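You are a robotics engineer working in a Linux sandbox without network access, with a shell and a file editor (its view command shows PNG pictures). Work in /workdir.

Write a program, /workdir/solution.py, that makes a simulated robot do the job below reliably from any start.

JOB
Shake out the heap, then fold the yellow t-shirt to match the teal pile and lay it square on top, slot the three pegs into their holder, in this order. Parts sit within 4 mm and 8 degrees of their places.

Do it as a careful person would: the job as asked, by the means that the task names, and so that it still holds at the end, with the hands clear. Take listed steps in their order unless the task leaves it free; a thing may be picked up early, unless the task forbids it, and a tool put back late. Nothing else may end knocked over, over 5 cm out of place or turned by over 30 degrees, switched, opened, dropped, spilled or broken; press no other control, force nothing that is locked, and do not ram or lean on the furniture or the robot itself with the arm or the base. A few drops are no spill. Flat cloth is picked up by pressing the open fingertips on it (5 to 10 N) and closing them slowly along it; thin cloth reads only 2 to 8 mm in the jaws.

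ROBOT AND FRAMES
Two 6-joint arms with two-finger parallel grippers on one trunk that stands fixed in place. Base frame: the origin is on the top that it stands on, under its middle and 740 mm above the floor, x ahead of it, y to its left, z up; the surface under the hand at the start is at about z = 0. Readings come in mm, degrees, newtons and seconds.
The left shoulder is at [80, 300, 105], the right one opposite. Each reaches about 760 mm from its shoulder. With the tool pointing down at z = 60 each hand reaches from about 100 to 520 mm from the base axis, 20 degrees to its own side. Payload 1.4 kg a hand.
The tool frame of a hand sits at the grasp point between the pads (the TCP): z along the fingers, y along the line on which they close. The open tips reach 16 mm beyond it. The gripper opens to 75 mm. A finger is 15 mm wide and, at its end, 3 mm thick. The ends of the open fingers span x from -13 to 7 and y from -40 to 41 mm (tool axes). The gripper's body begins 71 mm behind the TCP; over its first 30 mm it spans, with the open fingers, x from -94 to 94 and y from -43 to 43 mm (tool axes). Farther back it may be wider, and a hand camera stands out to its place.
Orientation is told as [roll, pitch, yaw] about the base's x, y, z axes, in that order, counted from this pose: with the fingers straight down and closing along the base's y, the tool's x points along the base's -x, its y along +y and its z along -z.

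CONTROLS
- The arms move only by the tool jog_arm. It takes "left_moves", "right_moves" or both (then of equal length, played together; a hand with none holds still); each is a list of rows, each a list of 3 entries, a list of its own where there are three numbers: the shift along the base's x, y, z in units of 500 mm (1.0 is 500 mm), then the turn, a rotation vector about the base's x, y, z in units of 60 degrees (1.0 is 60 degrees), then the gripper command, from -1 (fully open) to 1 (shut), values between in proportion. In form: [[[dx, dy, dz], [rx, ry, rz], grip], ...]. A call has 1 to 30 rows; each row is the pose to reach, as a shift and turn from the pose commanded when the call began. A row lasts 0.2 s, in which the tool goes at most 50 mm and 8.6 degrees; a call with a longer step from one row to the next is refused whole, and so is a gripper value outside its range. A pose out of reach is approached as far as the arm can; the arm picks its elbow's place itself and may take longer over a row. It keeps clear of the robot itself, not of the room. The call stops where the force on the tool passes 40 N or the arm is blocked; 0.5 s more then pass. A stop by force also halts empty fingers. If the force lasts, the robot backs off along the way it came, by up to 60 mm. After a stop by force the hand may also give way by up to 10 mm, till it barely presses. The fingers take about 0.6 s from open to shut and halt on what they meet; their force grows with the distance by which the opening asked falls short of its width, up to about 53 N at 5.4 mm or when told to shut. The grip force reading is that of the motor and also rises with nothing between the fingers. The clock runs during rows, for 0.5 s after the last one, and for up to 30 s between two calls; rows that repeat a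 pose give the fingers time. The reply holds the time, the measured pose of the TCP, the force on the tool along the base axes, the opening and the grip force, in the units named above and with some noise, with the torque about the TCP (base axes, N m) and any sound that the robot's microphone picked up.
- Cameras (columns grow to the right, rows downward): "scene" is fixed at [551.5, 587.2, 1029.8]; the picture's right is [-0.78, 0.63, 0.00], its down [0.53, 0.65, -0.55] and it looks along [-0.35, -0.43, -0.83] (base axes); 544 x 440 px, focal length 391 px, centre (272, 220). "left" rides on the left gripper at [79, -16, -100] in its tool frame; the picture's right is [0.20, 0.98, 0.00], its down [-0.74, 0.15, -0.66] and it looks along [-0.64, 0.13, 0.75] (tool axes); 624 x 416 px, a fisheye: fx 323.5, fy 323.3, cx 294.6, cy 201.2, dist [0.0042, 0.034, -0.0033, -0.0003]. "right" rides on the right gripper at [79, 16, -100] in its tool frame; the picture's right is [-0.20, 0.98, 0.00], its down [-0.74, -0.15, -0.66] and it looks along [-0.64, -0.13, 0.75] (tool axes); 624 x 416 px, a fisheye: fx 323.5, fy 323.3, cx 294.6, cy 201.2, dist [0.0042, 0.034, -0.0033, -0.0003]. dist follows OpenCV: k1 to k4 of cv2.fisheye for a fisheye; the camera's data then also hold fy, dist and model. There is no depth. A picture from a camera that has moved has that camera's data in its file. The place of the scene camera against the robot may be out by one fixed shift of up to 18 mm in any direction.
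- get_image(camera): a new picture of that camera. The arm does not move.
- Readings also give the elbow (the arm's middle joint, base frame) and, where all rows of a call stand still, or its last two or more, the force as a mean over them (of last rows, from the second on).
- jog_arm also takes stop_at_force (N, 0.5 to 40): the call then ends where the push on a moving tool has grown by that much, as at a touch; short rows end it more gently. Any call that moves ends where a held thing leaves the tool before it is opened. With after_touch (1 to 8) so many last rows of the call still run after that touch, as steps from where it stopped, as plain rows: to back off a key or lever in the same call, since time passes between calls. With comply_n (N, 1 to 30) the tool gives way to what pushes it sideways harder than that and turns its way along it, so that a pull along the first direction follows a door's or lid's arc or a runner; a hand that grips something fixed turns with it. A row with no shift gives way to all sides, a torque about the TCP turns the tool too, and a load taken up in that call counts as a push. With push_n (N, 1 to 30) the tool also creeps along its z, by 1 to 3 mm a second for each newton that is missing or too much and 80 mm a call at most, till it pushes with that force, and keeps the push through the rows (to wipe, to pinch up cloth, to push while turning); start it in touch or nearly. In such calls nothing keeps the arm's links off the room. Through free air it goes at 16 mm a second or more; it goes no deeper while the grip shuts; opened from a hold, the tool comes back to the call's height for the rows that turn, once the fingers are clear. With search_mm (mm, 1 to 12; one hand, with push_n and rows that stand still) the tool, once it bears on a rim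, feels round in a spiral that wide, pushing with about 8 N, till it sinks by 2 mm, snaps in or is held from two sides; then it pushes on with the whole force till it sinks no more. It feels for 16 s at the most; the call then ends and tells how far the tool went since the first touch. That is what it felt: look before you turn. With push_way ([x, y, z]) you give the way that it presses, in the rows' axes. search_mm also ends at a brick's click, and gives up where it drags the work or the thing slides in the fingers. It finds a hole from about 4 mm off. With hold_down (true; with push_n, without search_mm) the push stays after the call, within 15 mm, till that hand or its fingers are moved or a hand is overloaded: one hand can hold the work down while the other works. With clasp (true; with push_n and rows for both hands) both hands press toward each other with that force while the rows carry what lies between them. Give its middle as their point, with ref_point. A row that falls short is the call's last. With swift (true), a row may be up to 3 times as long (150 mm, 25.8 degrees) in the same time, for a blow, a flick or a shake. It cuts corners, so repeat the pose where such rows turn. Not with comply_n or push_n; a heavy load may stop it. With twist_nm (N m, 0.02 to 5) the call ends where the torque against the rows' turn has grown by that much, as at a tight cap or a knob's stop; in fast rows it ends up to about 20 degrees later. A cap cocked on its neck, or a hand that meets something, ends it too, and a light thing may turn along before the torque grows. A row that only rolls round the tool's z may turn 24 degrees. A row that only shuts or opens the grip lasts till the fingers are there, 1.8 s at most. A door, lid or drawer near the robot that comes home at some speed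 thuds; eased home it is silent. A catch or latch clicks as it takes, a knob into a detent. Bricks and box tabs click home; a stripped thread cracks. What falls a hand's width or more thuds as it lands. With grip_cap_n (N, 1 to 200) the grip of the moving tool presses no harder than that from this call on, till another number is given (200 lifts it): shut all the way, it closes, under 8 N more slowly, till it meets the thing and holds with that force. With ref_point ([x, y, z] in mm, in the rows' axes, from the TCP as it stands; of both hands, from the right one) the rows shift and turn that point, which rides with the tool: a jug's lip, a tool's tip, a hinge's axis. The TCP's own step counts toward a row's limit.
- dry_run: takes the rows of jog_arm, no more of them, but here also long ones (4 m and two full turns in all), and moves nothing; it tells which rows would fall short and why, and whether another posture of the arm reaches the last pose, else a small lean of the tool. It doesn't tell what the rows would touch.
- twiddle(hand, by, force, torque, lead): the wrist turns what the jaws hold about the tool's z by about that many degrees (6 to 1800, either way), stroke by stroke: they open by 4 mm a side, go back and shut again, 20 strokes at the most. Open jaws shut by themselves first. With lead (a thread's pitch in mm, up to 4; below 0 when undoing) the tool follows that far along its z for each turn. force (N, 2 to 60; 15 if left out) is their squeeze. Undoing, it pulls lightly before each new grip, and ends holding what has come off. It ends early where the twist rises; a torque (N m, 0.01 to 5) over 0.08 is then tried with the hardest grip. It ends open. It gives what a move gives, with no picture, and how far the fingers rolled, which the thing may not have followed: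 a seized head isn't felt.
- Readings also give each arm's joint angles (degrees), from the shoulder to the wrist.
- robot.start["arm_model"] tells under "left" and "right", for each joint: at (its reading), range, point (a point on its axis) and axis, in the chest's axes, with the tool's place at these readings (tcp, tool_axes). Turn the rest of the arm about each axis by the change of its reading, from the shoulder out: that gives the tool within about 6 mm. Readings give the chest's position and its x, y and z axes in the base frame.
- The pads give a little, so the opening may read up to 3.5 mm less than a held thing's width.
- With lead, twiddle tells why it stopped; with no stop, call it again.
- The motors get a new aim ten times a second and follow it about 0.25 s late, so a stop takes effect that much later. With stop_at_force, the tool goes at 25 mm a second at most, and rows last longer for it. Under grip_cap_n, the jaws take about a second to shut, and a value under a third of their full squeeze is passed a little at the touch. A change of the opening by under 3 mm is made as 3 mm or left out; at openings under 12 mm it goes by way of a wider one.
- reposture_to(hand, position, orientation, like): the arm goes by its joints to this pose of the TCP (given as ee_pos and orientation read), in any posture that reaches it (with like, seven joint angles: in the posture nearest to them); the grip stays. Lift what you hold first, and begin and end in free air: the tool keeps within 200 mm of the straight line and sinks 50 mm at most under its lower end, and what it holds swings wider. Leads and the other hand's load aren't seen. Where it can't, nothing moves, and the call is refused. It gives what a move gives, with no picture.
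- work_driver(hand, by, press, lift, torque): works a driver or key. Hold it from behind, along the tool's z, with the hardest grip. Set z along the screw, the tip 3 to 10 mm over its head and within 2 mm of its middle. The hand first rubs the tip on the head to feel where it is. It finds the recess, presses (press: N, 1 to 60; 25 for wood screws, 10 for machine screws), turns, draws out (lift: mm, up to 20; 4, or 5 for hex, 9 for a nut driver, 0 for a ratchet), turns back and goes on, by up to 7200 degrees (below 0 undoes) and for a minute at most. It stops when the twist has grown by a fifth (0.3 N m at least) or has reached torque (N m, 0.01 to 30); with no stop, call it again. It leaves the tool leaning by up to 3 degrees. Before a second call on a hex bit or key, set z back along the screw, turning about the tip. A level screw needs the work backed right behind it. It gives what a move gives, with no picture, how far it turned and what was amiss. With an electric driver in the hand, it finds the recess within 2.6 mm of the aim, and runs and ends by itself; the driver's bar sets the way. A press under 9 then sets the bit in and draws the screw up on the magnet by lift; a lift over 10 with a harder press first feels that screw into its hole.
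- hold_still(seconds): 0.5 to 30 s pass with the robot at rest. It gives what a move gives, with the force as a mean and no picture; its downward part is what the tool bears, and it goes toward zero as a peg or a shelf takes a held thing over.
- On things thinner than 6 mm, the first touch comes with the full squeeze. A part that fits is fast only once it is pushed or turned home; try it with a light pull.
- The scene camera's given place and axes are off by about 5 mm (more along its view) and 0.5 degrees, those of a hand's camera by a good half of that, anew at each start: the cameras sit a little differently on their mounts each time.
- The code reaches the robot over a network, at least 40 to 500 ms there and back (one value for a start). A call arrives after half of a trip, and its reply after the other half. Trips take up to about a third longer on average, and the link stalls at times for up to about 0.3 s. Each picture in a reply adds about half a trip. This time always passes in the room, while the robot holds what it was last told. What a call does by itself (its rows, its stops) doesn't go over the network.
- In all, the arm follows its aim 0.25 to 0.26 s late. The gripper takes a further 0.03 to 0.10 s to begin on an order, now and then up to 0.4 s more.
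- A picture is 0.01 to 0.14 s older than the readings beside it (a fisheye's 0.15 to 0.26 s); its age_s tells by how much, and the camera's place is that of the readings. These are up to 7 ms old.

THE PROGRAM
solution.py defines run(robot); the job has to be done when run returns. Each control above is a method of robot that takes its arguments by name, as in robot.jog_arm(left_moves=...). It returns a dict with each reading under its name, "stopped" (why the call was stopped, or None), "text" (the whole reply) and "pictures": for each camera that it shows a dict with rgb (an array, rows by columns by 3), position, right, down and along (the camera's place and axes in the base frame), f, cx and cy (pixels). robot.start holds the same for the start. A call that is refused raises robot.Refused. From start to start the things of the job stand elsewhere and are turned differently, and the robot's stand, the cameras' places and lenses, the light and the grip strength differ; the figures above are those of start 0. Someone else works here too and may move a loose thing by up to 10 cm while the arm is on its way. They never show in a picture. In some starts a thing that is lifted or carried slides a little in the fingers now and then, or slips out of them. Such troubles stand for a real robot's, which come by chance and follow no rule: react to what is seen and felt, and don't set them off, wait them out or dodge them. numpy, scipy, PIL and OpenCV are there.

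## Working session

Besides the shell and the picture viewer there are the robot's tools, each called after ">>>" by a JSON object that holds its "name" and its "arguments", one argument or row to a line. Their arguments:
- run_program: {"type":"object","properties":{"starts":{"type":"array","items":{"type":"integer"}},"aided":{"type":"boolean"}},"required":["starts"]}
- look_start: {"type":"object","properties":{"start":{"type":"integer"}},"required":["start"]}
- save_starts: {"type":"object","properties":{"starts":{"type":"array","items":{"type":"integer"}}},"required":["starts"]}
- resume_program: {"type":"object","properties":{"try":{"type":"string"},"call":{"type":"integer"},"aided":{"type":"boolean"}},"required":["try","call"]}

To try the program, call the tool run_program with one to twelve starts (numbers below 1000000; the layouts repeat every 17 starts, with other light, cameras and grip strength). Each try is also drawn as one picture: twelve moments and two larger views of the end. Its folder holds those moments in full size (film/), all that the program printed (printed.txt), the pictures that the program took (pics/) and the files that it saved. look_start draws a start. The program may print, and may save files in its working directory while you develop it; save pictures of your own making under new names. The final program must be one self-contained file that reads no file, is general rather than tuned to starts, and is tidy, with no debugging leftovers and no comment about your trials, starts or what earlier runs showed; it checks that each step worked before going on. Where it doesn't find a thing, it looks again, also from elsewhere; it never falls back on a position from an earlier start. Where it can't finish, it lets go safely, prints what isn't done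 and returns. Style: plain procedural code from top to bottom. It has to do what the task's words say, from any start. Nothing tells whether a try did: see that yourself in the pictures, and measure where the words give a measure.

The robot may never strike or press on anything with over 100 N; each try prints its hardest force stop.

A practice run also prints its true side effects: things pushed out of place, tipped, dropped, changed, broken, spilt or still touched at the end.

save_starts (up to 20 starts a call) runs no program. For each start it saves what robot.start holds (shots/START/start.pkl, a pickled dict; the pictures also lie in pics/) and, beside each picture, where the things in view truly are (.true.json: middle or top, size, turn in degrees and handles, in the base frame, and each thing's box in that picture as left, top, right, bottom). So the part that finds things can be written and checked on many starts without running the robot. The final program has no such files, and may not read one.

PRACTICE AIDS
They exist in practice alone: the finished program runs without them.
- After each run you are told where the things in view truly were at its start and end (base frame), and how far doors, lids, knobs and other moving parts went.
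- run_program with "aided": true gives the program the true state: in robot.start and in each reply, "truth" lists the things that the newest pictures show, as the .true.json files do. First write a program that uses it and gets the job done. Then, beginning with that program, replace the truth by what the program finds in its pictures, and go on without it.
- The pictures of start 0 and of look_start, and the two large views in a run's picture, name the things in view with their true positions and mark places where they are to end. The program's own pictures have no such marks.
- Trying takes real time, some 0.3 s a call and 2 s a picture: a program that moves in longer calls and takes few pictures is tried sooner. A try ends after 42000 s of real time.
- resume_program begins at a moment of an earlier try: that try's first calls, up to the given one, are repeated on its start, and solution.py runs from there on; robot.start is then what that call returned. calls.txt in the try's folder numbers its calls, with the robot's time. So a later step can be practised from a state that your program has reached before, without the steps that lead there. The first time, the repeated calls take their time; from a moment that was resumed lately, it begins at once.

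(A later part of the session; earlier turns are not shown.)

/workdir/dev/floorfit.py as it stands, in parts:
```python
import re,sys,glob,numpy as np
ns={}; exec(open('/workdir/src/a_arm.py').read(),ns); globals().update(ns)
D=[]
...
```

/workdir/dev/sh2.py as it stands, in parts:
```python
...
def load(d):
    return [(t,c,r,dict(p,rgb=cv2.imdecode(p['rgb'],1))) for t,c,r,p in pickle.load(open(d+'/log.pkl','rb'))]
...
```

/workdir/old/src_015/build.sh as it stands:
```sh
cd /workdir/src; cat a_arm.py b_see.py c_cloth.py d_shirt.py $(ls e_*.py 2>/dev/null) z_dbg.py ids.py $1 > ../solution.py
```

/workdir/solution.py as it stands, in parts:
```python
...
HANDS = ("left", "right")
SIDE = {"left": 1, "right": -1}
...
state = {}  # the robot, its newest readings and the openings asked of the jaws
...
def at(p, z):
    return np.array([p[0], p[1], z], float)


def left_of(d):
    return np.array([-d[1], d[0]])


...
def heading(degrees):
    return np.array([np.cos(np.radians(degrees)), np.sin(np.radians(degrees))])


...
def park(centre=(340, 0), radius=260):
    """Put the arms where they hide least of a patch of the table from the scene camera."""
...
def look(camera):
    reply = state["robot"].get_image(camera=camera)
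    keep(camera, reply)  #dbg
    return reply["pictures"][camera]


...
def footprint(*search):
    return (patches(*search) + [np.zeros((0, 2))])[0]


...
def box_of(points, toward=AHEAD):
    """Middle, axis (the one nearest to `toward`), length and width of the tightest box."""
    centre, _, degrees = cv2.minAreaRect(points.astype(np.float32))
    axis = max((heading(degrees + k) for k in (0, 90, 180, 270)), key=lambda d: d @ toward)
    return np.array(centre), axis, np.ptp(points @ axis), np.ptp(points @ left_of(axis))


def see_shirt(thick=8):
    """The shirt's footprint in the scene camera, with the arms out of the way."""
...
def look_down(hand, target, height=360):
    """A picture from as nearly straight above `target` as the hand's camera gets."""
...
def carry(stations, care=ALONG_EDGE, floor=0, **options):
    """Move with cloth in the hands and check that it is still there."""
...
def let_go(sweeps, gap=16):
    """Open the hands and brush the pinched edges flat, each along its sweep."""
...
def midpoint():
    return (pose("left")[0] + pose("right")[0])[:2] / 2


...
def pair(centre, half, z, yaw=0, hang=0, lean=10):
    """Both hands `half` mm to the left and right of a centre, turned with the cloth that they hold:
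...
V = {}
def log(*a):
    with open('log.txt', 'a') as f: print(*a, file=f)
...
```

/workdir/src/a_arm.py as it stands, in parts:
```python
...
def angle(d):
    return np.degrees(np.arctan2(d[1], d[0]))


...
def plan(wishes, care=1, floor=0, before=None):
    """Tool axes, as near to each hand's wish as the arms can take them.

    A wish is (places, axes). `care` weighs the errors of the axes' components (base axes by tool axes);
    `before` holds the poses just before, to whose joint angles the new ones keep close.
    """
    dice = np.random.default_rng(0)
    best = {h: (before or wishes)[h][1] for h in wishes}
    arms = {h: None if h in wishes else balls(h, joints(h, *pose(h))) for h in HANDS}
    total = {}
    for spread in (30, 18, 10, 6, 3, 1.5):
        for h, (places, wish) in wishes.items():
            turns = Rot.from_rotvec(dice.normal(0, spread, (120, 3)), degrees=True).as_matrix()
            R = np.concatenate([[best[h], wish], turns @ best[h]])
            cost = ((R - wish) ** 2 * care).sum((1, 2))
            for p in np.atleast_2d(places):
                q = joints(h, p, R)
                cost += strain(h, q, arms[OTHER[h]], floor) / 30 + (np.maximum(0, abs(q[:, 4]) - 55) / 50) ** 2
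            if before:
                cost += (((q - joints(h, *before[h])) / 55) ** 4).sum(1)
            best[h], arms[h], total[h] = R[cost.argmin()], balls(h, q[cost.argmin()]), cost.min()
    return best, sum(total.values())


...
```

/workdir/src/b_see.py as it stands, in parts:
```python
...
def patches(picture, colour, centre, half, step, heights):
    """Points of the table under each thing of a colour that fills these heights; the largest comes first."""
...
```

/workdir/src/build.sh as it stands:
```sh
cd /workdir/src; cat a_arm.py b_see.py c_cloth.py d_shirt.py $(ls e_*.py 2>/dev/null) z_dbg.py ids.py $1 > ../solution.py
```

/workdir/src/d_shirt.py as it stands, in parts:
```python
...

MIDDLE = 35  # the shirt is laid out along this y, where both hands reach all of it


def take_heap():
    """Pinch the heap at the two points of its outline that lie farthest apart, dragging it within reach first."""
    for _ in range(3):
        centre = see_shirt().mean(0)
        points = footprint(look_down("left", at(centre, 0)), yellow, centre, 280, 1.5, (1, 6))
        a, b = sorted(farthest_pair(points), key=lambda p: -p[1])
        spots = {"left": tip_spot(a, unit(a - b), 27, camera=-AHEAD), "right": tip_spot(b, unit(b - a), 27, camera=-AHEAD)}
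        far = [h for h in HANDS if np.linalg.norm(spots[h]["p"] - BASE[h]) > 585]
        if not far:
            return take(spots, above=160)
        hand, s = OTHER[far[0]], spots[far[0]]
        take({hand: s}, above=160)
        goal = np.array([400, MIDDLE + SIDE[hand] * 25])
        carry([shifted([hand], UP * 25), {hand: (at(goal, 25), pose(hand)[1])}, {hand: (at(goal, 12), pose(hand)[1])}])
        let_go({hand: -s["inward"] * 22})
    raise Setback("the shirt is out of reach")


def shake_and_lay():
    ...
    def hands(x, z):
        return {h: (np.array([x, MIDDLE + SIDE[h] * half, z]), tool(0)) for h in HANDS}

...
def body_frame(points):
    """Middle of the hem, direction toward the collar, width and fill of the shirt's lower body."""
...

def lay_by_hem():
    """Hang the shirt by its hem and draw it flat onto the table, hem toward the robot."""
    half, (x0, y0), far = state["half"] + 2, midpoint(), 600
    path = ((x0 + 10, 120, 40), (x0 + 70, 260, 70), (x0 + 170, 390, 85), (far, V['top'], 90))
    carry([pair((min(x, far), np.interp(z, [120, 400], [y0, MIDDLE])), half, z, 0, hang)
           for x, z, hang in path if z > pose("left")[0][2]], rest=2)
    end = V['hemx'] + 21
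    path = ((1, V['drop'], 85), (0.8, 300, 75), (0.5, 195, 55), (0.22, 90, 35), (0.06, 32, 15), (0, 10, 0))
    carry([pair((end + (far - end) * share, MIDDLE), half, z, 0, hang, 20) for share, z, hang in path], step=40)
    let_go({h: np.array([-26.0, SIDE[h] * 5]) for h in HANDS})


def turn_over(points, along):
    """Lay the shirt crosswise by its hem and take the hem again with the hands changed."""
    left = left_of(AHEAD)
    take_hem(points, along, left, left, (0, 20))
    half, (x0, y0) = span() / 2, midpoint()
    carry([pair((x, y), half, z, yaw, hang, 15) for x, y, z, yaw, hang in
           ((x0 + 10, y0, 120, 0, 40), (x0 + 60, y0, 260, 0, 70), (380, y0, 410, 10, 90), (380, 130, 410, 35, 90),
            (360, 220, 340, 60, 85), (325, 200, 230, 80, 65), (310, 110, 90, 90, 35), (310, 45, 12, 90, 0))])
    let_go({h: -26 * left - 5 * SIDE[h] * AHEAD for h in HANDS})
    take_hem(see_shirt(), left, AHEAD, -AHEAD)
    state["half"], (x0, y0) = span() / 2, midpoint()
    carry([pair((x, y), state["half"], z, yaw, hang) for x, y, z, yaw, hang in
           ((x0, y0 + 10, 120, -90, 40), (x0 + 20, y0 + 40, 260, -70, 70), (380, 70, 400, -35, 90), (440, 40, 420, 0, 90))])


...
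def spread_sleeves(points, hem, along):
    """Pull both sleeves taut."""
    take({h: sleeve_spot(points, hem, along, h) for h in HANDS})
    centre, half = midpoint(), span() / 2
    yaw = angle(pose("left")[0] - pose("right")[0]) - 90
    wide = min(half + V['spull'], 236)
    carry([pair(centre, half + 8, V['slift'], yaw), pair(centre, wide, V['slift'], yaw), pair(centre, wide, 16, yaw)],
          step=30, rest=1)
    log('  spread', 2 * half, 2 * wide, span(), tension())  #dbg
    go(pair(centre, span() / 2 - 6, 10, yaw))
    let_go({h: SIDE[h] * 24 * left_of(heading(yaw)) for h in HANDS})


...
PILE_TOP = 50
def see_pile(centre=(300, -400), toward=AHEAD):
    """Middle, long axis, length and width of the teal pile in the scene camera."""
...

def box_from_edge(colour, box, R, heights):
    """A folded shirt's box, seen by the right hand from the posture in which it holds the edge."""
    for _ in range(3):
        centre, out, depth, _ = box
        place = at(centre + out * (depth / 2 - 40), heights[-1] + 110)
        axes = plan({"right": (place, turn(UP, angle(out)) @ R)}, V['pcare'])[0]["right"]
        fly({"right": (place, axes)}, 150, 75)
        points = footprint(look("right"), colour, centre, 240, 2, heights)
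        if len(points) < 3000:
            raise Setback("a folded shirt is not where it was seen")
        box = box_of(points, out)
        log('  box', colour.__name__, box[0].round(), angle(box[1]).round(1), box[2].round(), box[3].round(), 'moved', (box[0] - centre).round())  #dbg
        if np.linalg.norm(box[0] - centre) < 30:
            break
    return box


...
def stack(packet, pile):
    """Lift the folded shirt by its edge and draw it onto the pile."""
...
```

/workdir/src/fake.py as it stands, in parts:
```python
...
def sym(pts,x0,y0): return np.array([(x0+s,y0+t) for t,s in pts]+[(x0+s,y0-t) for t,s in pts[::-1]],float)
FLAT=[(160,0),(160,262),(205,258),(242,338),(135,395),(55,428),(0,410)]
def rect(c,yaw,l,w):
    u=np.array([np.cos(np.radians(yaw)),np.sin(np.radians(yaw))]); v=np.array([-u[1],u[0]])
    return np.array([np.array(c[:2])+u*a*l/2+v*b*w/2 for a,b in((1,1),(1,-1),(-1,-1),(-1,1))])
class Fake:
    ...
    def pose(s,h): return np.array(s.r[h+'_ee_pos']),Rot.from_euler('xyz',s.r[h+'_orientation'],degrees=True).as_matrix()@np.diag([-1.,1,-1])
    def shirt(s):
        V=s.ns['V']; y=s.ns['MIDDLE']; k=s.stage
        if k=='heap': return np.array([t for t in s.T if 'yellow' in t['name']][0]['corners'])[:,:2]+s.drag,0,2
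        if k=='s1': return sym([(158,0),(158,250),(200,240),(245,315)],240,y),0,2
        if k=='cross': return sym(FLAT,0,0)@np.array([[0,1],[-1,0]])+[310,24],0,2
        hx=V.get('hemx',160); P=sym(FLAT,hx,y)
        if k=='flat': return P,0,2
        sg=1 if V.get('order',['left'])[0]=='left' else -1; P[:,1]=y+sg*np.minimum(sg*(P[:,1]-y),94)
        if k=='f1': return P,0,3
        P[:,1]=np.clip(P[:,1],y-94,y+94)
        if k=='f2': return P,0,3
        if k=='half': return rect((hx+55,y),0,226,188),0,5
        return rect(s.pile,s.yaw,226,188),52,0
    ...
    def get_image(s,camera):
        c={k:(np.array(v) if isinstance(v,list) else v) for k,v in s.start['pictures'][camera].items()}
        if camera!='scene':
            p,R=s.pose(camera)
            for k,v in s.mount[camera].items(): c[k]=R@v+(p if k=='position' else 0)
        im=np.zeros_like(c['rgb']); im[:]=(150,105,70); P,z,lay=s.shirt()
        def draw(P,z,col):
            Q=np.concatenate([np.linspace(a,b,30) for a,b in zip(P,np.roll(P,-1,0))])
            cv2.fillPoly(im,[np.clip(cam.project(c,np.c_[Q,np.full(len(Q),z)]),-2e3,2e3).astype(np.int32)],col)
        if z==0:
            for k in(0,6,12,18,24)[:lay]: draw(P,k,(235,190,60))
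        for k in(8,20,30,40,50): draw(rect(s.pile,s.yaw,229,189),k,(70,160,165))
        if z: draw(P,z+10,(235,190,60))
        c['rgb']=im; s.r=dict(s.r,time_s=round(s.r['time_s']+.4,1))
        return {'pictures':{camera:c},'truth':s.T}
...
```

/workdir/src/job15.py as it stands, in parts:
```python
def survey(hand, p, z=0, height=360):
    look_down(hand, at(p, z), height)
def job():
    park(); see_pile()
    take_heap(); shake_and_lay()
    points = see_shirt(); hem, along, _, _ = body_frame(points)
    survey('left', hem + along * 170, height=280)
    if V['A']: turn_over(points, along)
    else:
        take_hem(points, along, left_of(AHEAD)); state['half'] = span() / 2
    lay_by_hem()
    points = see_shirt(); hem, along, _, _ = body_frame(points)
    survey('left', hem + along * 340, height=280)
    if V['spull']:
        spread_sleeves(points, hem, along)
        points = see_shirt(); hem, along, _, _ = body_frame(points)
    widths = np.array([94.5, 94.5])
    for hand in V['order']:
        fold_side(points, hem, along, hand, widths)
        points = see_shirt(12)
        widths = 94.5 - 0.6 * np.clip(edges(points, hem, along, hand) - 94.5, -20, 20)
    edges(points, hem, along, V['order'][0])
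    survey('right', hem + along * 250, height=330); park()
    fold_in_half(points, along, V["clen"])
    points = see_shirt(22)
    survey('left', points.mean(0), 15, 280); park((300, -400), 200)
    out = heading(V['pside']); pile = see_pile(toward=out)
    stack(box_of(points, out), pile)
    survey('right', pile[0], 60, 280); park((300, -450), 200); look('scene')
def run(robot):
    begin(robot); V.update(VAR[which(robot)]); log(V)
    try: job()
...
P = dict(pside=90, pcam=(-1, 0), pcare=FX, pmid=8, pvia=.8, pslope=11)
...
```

```bash
cd /workdir/src
python3 - <<'E'
d=open('d_shirt.py').read()
d=d.replace('''MIDDLE = 35  # the shirt is laid out along this y, where both hands reach all of it

''','''def choose_lane():
    """The shirt is laid out straight ahead, or askew by as much as keeps its sleeve off the things on the right."""
    park((400, -350), 200)
    picture = look("scene")
    found = [footprint(picture, colour, (400, -400), (170, 330), 2, (10,)) for colour in (green, teal)]
    state["skew"] = np.clip((np.concatenate(found + [[[0, -400]]])[:, 1].max() + 275) / 7.4, 0, 13)
    log('  skew', state['skew'], [f[:, 1].max() for f in found if len(f)])  #dbg


def lane(distance):
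    """The point of the shirt's middle line that lies this far from the hem."""
    return np.array([V['hemx'], 1.5 * state["skew"]]) + distance * heading(state["skew"])

''')
d=d.replace("goal = np.array([400, MIDDLE + SIDE[hand] * 25])","goal = np.array([400, 35 + SIDE[hand] * 25])")
d=d.replace("np.array([x, MIDDLE + SIDE[h] * half, z])","np.array([x, 8 * state[\"skew\"] + SIDE[h] * half, z])")
i=d.index("def lay_by_hem"); k=d.index("def turn_over")
d=d[:i]+'''def lay_by_hem():
    """Hang the shirt by its hem and draw it flat onto the table, hem toward the robot."""
    half, start, skew, far = state["half"] + 2, midpoint(), state["skew"], 435
    path = ((0.03, 120, 40), (0.2, 260, 70), (0.5, 390, 85), (1, V['top'], 90))
    carry([pair(start + (lane(far) - start) * share, half, z, skew * share, hang)
           for share, z, hang in path if z > pose("left")[0][2]], rest=2)
    path = ((1, V['drop'], 85), (0.8, 300, 75), (0.5, 195, 55), (0.22, 90, 35), (0.06, 32, 15), (0, 10, 0))
    carry([pair(lane(21 + (far - 21) * share), half, z, skew, hang, 20) for share, z, hang in path], step=40)
    let_go({h: -26 * heading(skew - SIDE[h] * 11) for h in HANDS})


'''+d[k:]
d=d.replace('''        box = box_of(points, out)
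''','''        middle, out, _, _ = box_of(points, out)
        sight, size = max(((out, depth), (left_of(out), width), (-left_of(out), width)), key=lambda o: -o[0] @ V['pcam'])
        box = middle + sight * (np.percentile((points - middle) @ sight, 99.5) - size / 2), out, depth, width
        log('  raw', np.round(box_of(points, out)[2:]))  #dbg
''').replace('''        centre, out, depth, _ = box
        place = at(centre + out * (depth / 2 - 40), heights[-1] + 110)''','''        centre, out, depth, width = box
        place = at(centre + out * (depth / 2 - 40) + np.multiply(V['pcam'], 25), heights[-1] + 110)''')
open('d_shirt.py','w').write(d)
j=open('job15.py').read()
j=j.replace("    park(); see_pile()\n","    choose_lane(); see_pile()\n")
j=j.replace('''    survey('left', points.mean(0), 15, 280); park((300, -400), 200)
    out = heading(V['pside']); pile = see_pile(toward=out)
    stack(box_of(points, out), pile)''','''    out = heading(V['pside'])
    packet = box_of(footprint(look_down('left', at(points.mean(0), 15), 280), yellow, points.mean(0), 240, 2, (8, 22)), out)
    log('  packet', packet, box_of(points, out))
    park((300, -400), 200); pile = see_pile(toward=out)[:2] + ((189, 229) if V['pside'] else (229, 189))
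    stack(packet, pile)''')
j=j.replace("    survey('right', pile[0], 60, 280); park(","    look_down('right', at(pile[0], 60), 280); park(")
j=j.replace("    points = see_shirt(); hem, along, _, _ = body_frame(points)\n    survey('left', hem + along * 170","    points = see_shirt(); hem, along, _, _ = body_frame(points)\n    survey('left', hem + along * 170")
open('job15.py','w').write(j)
f=open('fake.py').read()
f=f.replace("y=s.ns['MIDDLE']; k=s.stage","sk=s.ns['state'].get('skew',0); y=8*sk; k=s.stage")
f=f.replace("""hx=V.get('hemx',160); P=sym(FLAT,hx,y)
        if k=='flat': return P,0,2""","""y=0; hx=V.get('hemx',160); P=sym(FLAT,0,0); T=lambda P: P@s.ns['turn'](s.ns['UP'],sk)[:2,:2].T+s.ns['lane'](0)
        if k=='flat': return T(P),0,2""").replace("if k=='f1': return P,0,3","if k=='f1': return T(P),0,3").replace("if k=='f2': return P,0,3","if k=='f2': return T(P),0,3").replace("rect((hx+55,y),0,226,188)","T(rect((85,0),0,226,188))")
f=f.replace("        if z: draw(P,z+10","        t=[t for t in s.T if 'holder' in t['name']][0]; draw(rect(t['centre'],t['yaw'],94,100),16,(70,130,90))\n        if z: draw(P,z+10")
open('fake.py','w').write(f)
E
sh build.sh job15.py; cd /workdir; time python3 src/fake.py 1 4 8 13 15 16 12 2 3 5 0 6
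cat > /tmp/k2.py <<'E'
import pickle,json
exec(open('/workdir/solution.py').read())
import glob
sys_path=None
for d in sorted(glob.glob('/workdir/runs/015_start*')):
    L=pickle.load(open(d+'/log.pkl','rb')); t,c,r,p=L[0]; p=dict(p,rgb=cv2.imdecode(p['rgb'],1))
    f=[footprint(p, colour, (400, -400), (170, 330), 2, (10,)) for colour in (green, teal)]
    print(d[-8:],[(len(x),x.min(0),x.max(0)) for x in f if len(x)],[t['centre'] for t in r['truth'] if 'holder' in t['name']])
E
python3 /tmp/k2.py
```

```text
5_start0 [(8618, array([ 230., -536.]), array([ 402., -316.])), (8357, array([ 230., -532.]), array([ 400., -318.]))] [[497.0, -245.0, 8.0]]
5_start1 [(9885, array([ 230., -668.]), array([ 406., -424.])), (9396, array([ 230., -666.]), array([ 404., -426.]))] [[500.0, -392.0, 8.0]]
_start12 [(7894, array([ 230., -410.]), array([ 396., -212.])), (7741, array([ 230., -410.]), array([ 394., -212.]))] [[513.0, -240.0, 8.0]]
_start13 [(8358, array([ 230., -590.]), array([ 408., -400.])), (8132, array([ 230., -588.]), array([ 408., -400.]))] [[505.0, -397.0, 8.0]]
5_start2 [(8600, array([ 230., -604.]), array([ 414., -416.])), (8414, array([ 230., -604.]), array([ 412., -418.]))] [[494.0, -391.0, 8.0]]
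5_start3 [(6891, array([ 230., -614.]), array([ 386., -426.])), (6665, array([ 230., -612.]), array([ 384., -428.]))] [[493.0, -392.0, 8.0]]
5_start4 [(7810, array([ 230., -536.]), array([ 384., -324.])), (7720, array([ 230., -534.]), array([ 384., -322.]))] [[497.0, -395.0, 8.0]]
5_start5 [(10482, array([ 230., -678.]), array([ 412., -424.])), (10025, array([ 230., -668.]), array([ 410., -426.]))] [[497.0, -395.0, 8.0]]
5_start6 [(8373, array([ 230., -588.]), array([ 414., -396.])), (8167, array([ 230., -586.]), array([ 414., -396.]))] [[497.0, -395.0, 8.0]]
5_start7 [(8683, array([ 230., -676.]), array([ 400., -442.])), (8277, array([ 230., -670.]), array([ 396., -446.]))] [[508.0, -397.0, 8.0]]
5_start8 [(8046, array([ 230., -558.]), array([ 402., -356.])), (7726, array([ 230., -558.]), array([ 396., -360.]))] [[497.0, -396.0, 8.0]]
5_start9 [(7416, array([ 230., -526.]), array([ 380., -316.])), (7224, array([ 230., -526.]), array([ 378., -316.]))] [[497.0, -395.0, 8.0]]Traceback (most recent call last):
  File "/workdir/src/fake.py", line 95, in <module>
    open('log.txt','w'); f=Fake(int(i),ns); ns['run'](f); print('END',i,f.r['time_s'],'cpu %.0f'%(time.time()-t),'bad',list({b[0]:b for b in f.bad}.values())[:12],'gap',f.gap,flush=True); os.system('grep -E "UNREACH|NO |STOP" log.txt|head -3')
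                                            ~~~~~~~~~^^^
  File "/workdir/solution.py", line 1178, in run
    try: job()
         ~~~^^
  File "/workdir/solution.py", line 1174, in job
    stack(packet, pile)
    ~~~~~^^^^^^^^^^^^^^
  File "/workdir/solution.py", line 839, in stack
    centre, axis, _, _ = box_from_edge(teal, pile, R, (30, PILE_TOP - 2))
                         ~~~~~~~~~~~~~^^^^^^^^^^^^^^^^^^^^^^^^^^^^^^^^^^^
  File "/workdir/solution.py", line 818, in box_from_edge
    log('  box', colour.__name__, box[0].round(), angle(box[1]).round(1), box[2].round(), box[3].round(), 'moved', (box[0] - centre).round())  #dbg
                                                                          ^^^^^^^^^^^^
AttributeError: 'int' object has no attribute 'round'

real	0m5.289s
user	0m5.281s
sys	0m0.214s
```

```bash
cd /workdir/src
python3 - <<'E'
d=open('d_shirt.py').read()
i=d.index("def choose_lane"); k=d.index("def lane(")
d=d[:i]+'''def choose_lane(pile):
    """The shirt is laid out straight ahead, or askew by as much as keeps its sleeve off the things on the right."""
    picture = look_down("right", np.array([440, pile[0][1] + 90, 0]), 300)
    found = [points for colour in (green, red) for points in patches(picture, colour, (490, -300), (60, 250), 2, (10,))
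             if len(points) > 120]
    state["skew"] = np.clip((np.concatenate(found + [[[0, -400]]])[:, 1].max() + 275) / 7.4, 0, 13)
    log('  skew', state['skew'], [f[:, 1].max() for f in found if len(f)])  #dbg


'''+d[k:]
d=d.replace("box[2].round(), box[3].round(), 'moved'","'moved'")
d=d.replace('''def box_from_edge''','''def measure_pile():
    park((300, -400), 200)
    centre = see_pile()[0]
    box = box_of(footprint(look_down("right", at(centre, PILE_TOP), 260), teal, centre, 240, 2, (30, PILE_TOP - 2)))
    log('  pile by hand', box[0].round(), angle(box[1]).round(1), box[2].round(), box[3].round())  #dbg
    return box


def box_from_edge''')
open('d_shirt.py','w').write(d)
j=open('job15.py').read()
j=j.replace("    choose_lane(); see_pile()\n","    choose_lane(measure_pile())\n")
open('job15.py','w').write(j)
E
sh build.sh job15.py; cd /workdir; time python3 src/fake.py 1 4 8 13 15 16 12 2 3 5 0 6;  grep -E "skew|pile by" /tmp/fk/log.txt
```

```text
END 1 190.1 cpu 6 bad [(85.2, 'right', [207.0, 150.0, 78.0], [58.0, 60.0, 35.0, 92.0, 28.0, 74.0]), (105.0, 'left', [207.0, -153.0, 78.0], [-58.0, 59.0, 37.0, 91.0, -27.0, -75.0])] gap []
END 4 167.2 cpu 5 bad [(83.7, 'left', [211.0, -153.0, 79.0], [-57.0, 61.0, 33.0, 93.0, -30.0, -75.0])] gap [(66.5, 55, 48, 91)]
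END 8 186.9 cpu 6 bad [] gap []
END 13 176.4 cpu 5 bad [(70.3, 'right', [208.0, 152.0, 78.0], [58.0, 60.0, 35.0, 92.0, 28.0, 75.0]), (91.1, 'left', [210.0, -150.0, 78.0], [-57.0, 60.0, 35.0, 92.0, -30.0, -74.0])] gap []
END 15 191.5 cpu 6 bad [(83.2, 'right', [211.0, 152.0, 79.0], [57.0, 62.0, 33.0, 94.0, 30.0, 73.0]), (87.7, 'right', [206.0, 152.0, 77.0], [59.0, 59.0, 35.0, 91.0, 25.0, 70.0]), (104.0, 'left', [211.0, -150.0, 79.0], [-57.0, 60.0, 35.0, 93.0, -30.0, -75.0])] gap [(83.2, 28, 148, 85), (87.7, -8, 60, 38)]
END 16 178.5 cpu 6 bad [(80.0, 'left', [209.0, -151.0, 79.0], [-57.0, 61.0, 35.0, 93.0, -31.0, -75.0]), (98.6, 'right', [206.0, 151.0, 79.0], [58.0, 60.0, 36.0, 93.0, 30.0, 76.0])] gap []
END 12 179.6 cpu 6 bad [] gap [(100.5, 21, 155, 97), (104.2, 24, 151, 45)]
END 2 209.0 cpu 6 bad [] gap [(67.3, 23, 59, 106), (97.3, 37, 46, 93), (116.7, 62, 46, 94), (120.6, 0, 58, 30)]
END 3 205.5 cpu 6 bad [] gap [(105.0, 56, 45, 93), (122.2, 56, 45, 94)]
END 5 212.9 cpu 6 bad [(108.6, 'left', [206.0, -151.0, 79.0], [-57.0, 61.0, 35.0, 93.0, -30.0, -74.0])] gap [(65.1, 26, 93, 108), (108.6, 26, 146, 85), (113.1, 27, 139, 34), (128.4, 62, 46, 92), (132.1, 0, 57, 28), (138.3, 26, 66, 38)]
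END 0 220.1 cpu 6 bad [(117.3, 'right', [532.0, -152.0, 26.0], [14.0, 78.0, 4.0, 98.0, 10.0, 4.0]), (118.4, 'right', [533.0, -166.0, 29.0], [12.0, 65.0, 26.0, 82.0, 10.0, 5.0])] gap [(78.7, 26, 91, 108), (123.2, 52, 46, 102), (140.4, 24, 158, 91), (144.1, 25, 155, 40), (145.4, 28, 155, 40)]
END 6 192.0 cpu 6 bad [(108.7, 'left', [205.0, -150.0, 79.0], [-57.0, 61.0, 35.0, 94.0, -32.0, -74.0])] gap [(63.1, 25, 56, 106), (91.3, 56, 47, 91), (108.7, 25, 148, 82), (112.4, 27, 139, 34)]
  pile by hand [ 287. -480.] -3.0 232.0 192.0
  skew 0.0 [np.float64(-346.0)]
real	1m11.626s
user	1m10.474s
sys	0m1.220s
```

```bash
cd /workdir; sed -i 's/    go(pair(centre, span() \/ 2 - 6, 10, yaw))/    carry([pair(centre, span() \/ 2 - 6, 10, yaw)])/' src/d_shirt.py; sed -i 's/trace=0/trace=1/' src/job15.py; sh src/build.sh job15.py; python3 src/fake.py 15; awk '/spread_sleeves.let_go/{on=1} on' /tmp/fk/log.txt | grep -v TRUTH | head -42 | cut -c1-230
```

```text
END 15 191.5 cpu 6 bad [(83.2, 'right', [211.0, 152.0, 79.0], [57.0, 62.0, 33.0, 94.0, 30.0, 73.0]), (87.7, 'right', [206.0, 152.0, 77.0], [59.0, 59.0, 35.0, 91.0, 25.0, 70.0]), (104.0, 'left', [211.0, -150.0, 79.0], [-57.0, 60.0, 35.0, 93.0, -30.0, -75.0])] gap [(83.2, 28, 148, 85), (87.7, -8, 60, 38)]
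    plan spread_sleeves.let_go.planned 0.00 l p[500 254  15] q[ -2  52  52  76 -10  -2] x[-1.  0.  0.] z[ 0.  -0.2 -1. ] s0 ex0 r p[ 499 -254   15] q[ 2 52 52 76 10  2] x[-1.  0.  0.] z[ 0.   0.2 -1. ] s0 ex0
    plan spread_sleeves.let_go.planned 0.02 l p[500 261  71] q[-1 46 48 81 -9 -1] x[-1.  -0.  -0.1] z[ 0.1 -0.2 -1. ] s0 ex5 r p[ 499 -262   71] q[ 1 46 48 81 10  1] x[-1.   0.  -0.1] z[ 0.1  0.2 -1. ] s0 ex4
#52 spread_sleeves.let_go.go t 80.1 wall 3  ['']
    left [499.7 260.8  71.4] err [ 0. -0.  0.] [-9.48, -4.52, 0.36] F [-0.8, -0.7, 0.6] w 19.9
    right [ 499.4 -261.6   71.4] err [-0. -0.  0.] [10.47, -4.31, -0.55] F [-0.2, 0.6, 1.1] w 19.9
  fly [-40, -28, -28, -20, -20]
#53 see_shirt.park.fly t 82.8 wall 3  ['']
    left [145.5 534.9 150. ] err [-0.  0.  0.] [0.0, -12.0, 70.0] F [-0.8, -0.7, 0.6] w 19.9
    right [  -6.  -674.2  150. ] err [-0.  0.  0.] [-0.0, -12.0, -100.0] F [-0.2, 0.6, 1.1] w 19.9
  body [168.  -0.] 0.0 width 328.0 fill 1.0 length 434.0 span 486.0
    plan fold_side.take.pinch 1.19 l p[502 243   3] q[-5 48 61 67 -6 -4] x[-1.   0.  -0.1] z[ 0.1 -0.1 -1. ] s0 ex0 r p[172 161   3] q[61 56 58 73 30 78] x[-0.8  0.3  0.5] z[-0.5  0.2 -0.9] s0 ex0
  fly [-40, -28, -28, -20, -20]
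#55 fold_side.take.pinch t 86.9 wall 3  ['']
    left [500.6 241.7  57.9] err [-0. -0.  0.] [-6.01, -3.65, -0.34] F [-0.8, -0.7, 0.6] w 35.19263816360299
    right [205.2 153.6  63.3] err [ 0. -0.  0.] [0.47, 30.83, -18.34] F [-0.2, 0.6, 1.1] w 38.000943663608744
  refine left [502. 243.] [-2.4 -4.4]
  refine right [172. 161.] [0. 0.]
    plan fold_side.take.pinch 0.22 l p[500 239   3] q[-5 48 61 67 -6 -6] x[-1.  -0.  -0.1] z[ 0.1 -0.1 -1. ] s0 ex0 r p[172 161   3] q[ 84  27 102  18 -26  25] x[-0.5 -0.6 -0.6] z[ 0.5  0.4 -0.8] s0 ex0
#58 fold_side.take.pinch t 91.0 wall 3  ['']
    left [499.6 234.4   5.7] err [ 0.  0. -0.] [-6.05, -3.2, 0.61] F [-0.8, -0.7, 0.6] w 35.19263816360299
    right [171.5 152.6  15.2] err [-0.  0. -0.] [-7.59, -39.88, 54.07] F [-0.2, 0.6, 1.1] w 38.000943663608744
#59 fold_side.take.pinch t 93.7 wall 3  ['']
    left [499.7 216.9   3.9] err [-0. -0.  0.] [-6.05, -3.2, 0.61] F [-0.8, -0.7, 0.6] w 3.9
    right [185.9 140.2  13.3] err [ 0. -0. -0.] [-7.59, -39.88, 54.07] F [-0.2, 0.6, 1.1] w 3.9
  fold left radius 123 start [500. 217.   4.] nominal [500. 217.] goal [503. -29.  12.]
  fold right radius 38 start [186. 140.  13.] nominal [186. 140.] goal [183.  64.  12.]
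    plan fold_side.fold.carry 0.02 l p[500 214  18] q[-8 50 55 73 -7 -9] x[-1. -0. -0.] z[ 0.  -0.1 -1. ] s0 ex1 r p[186 139  18] q[ 77  26  96  32 -13  30] x[-0.6 -0.6 -0.5] z[ 0.3  0.4 -0.9] s0 ex4
    plan fold_side.fold.carry 0.05 l p[500 211  33] q[-7 51 49 78 -9 -7] x[-1. -0. -0.] z[ 0.  -0.2 -1. ] s0 ex1 r p[186 138  22] q[73 29 88 42 -6 39] x[-0.8 -0.5 -0.3] z[ 0.2  0.3 -0.9] s0 ex9
    plan fold_side.fold.carry 0.02 l p[500 193  59] q[ -8  48  48  78 -13  -8] x[-1.   0.  -0.1] z[ 0.1 -0.2 -1. ] s0 ex3 r p[186 133  30] q[ 75  28  88  44 -11  43] x[-0.8 -0.5 -0.4] z[ 0.3  0.3 -0.9] s0 ex2
    plan fold_side.fold.carry 0.03 l p[500 166  80] q[-11  46  48  77 -13 -13] x[-1.  -0.  -0.1] z[ 0.1 -0.2 -1. ] s0 ex6 r p[185 125  36] q[ 78  26  91  43 -20  51] x[-0.8 -0.3 -0.5] z[ 0.4  0.2 -0.9] s0 ex0
    plan fold_side.fold.carry 0.05 l p[501 132  94] q[-14  44  48  75 -15 -18] x[-1.  -0.1 -0.1] z[ 0.1 -0.3 -0.9] s0 ex8 r p[185 114  40] q[ 81  25  92  46 -29  62] x[-0.8 -0.2 -0.5] z[ 0.5  0.2 -0.8] s0 ex1
    plan fold_side.fold.carry 0.07 l p[501  94 100] q[-18  44  48  72 -13 -25] x[-1.  -0.1 -0.2] z[ 0.2 -0.3 -0.9] s0 ex11 r p[184 102  41] q[ 82  23  95  48 -33  75] x[-0.8 -0.  -0.6] z[ 0.6  0.1 -0.8] s0 ex0
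    plan fold_side.fold.carry 0.10 l p[502  56  97] q[-20  45  48  68 -19 -26] x[-1.  -0.1 -0.2] z[ 0.2 -0.4 -0.9] s0 ex10 r p[184  90  40] q[ 81  23  95  53 -32  87] x[-0.8  0.2 -0.5] z[ 0.5  0.  -0.8] s0 ex2
    plan fold_side.fold.carry 0.13 l p[502  21  85] q[-24  47  48  64 -17 -31] x[-1.  -0.1 -0.2] z[ 0.2 -0.4 -0.9] s0 ex11 r p[183  80  35] q[ 80  20  99  52 -29  96] x[-0.8  0.3 -0.5] z[ 0.5  0.  -0.9] s0 ex1
    plan fold_side.fold.carry 0.15 l p[502  -6  65] q[-28  49  48  60 -14 -32] x[-1.  -0.1 -0.2] z[ 0.2 -0.4 -0.9] s0 ex13 r p[183  71  29] q[ 77  17 104  49 -23 102] x[-0.8  0.5 -0.3] z[ 0.4  0.1 -0.9] s0 ex1
    plan fold_side.fold.carry 0.18 l p[503 -23  40] q[-29  52  48  57 -13 -35] x[-1.  -0.1 -0.2] z[ 0.2 -0.4 -0.9] s0 ex12 r p[183  66  21] q[ 73  13 112  41 -14 103] x[-0.8  0.5 -0.2] z[ 0.3  0.1 -0.9] s0 ex0
    plan fold_side.fold.carry 0.20 l p[503 -29  12] q[-30  56  48  55 -11 -37] x[-1.  -0.1 -0.2] z[ 0.2 -0.3 -0.9] s0 ex12 r p[183  64  12] q[ 68  10 120  32  -5 102] x[-0.8  0.6 -0. ] z[ 0.2  0.3 -0.9] s0 ex1
#60 fold_side.fold.carry t 97.6 wall 3  ['']
    left [502.7 -29.3  12. ] err [ 0.  0. -0.] [-21.65, -10.03, 6.35] F [-0.8, -0.7, 0.6] w 3.9
    right [182.9  64.2  12. ] err [ 0. -0. -0.] [19.19, -0.71, -35.17] F [-0.2, 0.6, 1.1] w 3.9
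    plan fold_side.fold.let_go 0.01 l p[503 -51  19] q[-32  55  48  52 -12 -40] x[-1.  -0.1 -0.2] z[ 0.2 -0.4 -0.9] s0 ex2 r p[170  46  19] q[ 69   5 124  33  -5 103] x[-0.8  0.6 -0. ] z[ 0.2  0.3 -0.9] s0 ex0
    plan fold_side.fold.let_go 0.04 l p[503 -58  75] q[-33  49  48  53 -11 -42] x[-1.  -0.2 -0.3] z[ 0.3 -0.4 -0.9] s0 ex6 r p[166  41  75] q[ 68  -1 117  44  -4 103] x[-0.8  0.6  0. ] z[ 0.2  0.3 -0.9] s0 ex1
```

```bash
cd /workdir; python3 - <<'E'
a=open('src/a_arm.py').read()
a=a.replace("for spread in (30, 18, 10, 6, 3, 1.5):","for spread in (30, 22, 15, 10, 6, 3, 1.5):").replace("dice.normal(0, spread, (120, 3))","dice.normal(0, spread, (120 if before else 500, 3))")
open('src/a_arm.py','w').write(a)
E
sed -i 's/trace=1/trace=0/' src/job15.py; sh src/build.sh job15.py; time python3 src/fake.py 1 4 8 13 15 16 12 2 3 5 0 6
```

```text
END 1 187.9 cpu 13 bad [] gap []
END 4 166.6 cpu 12 bad [] gap []
END 8 188.7 cpu 12 bad [] gap [(101.4, 67, 42, 75), (105.1, 9, 51, 30)]
END 13 174.2 cpu 12 bad [] gap []
END 15 187.7 cpu 12 bad [] gap []
END 16 176.1 cpu 11 bad [] gap [(97.4, 58, 47, 92)]
END 12 178.8 cpu 10 bad [] gap [(100.1, 63, 47, 71), (137.8, 23, 86, 19)]
END 2 206.6 cpu 13 bad [] gap [(97.9, 44, 47, 92), (117.3, 61, 46, 94)]
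END 3 205.7 cpu 13 bad [] gap [(105.2, 59, 46, 92), (122.4, 57, 45, 95)]
END 5 208.5 cpu 12 bad [] gap [(108.6, 52, 46, 93), (127.4, 62, 47, 92)]
END 0 218.1 cpu 14 bad [] gap [(121.8, 47, 48, 102), (139.2, 65, 44, 72)]
END 6 191.0 cpu 11 bad [] gap [(62.9, 27, 56, 106), (91.1, 53, 47, 91), (108.5, 60, 46, 92)]
real	2m27.005s
user	2m15.584s
sys	0m11.709s
```

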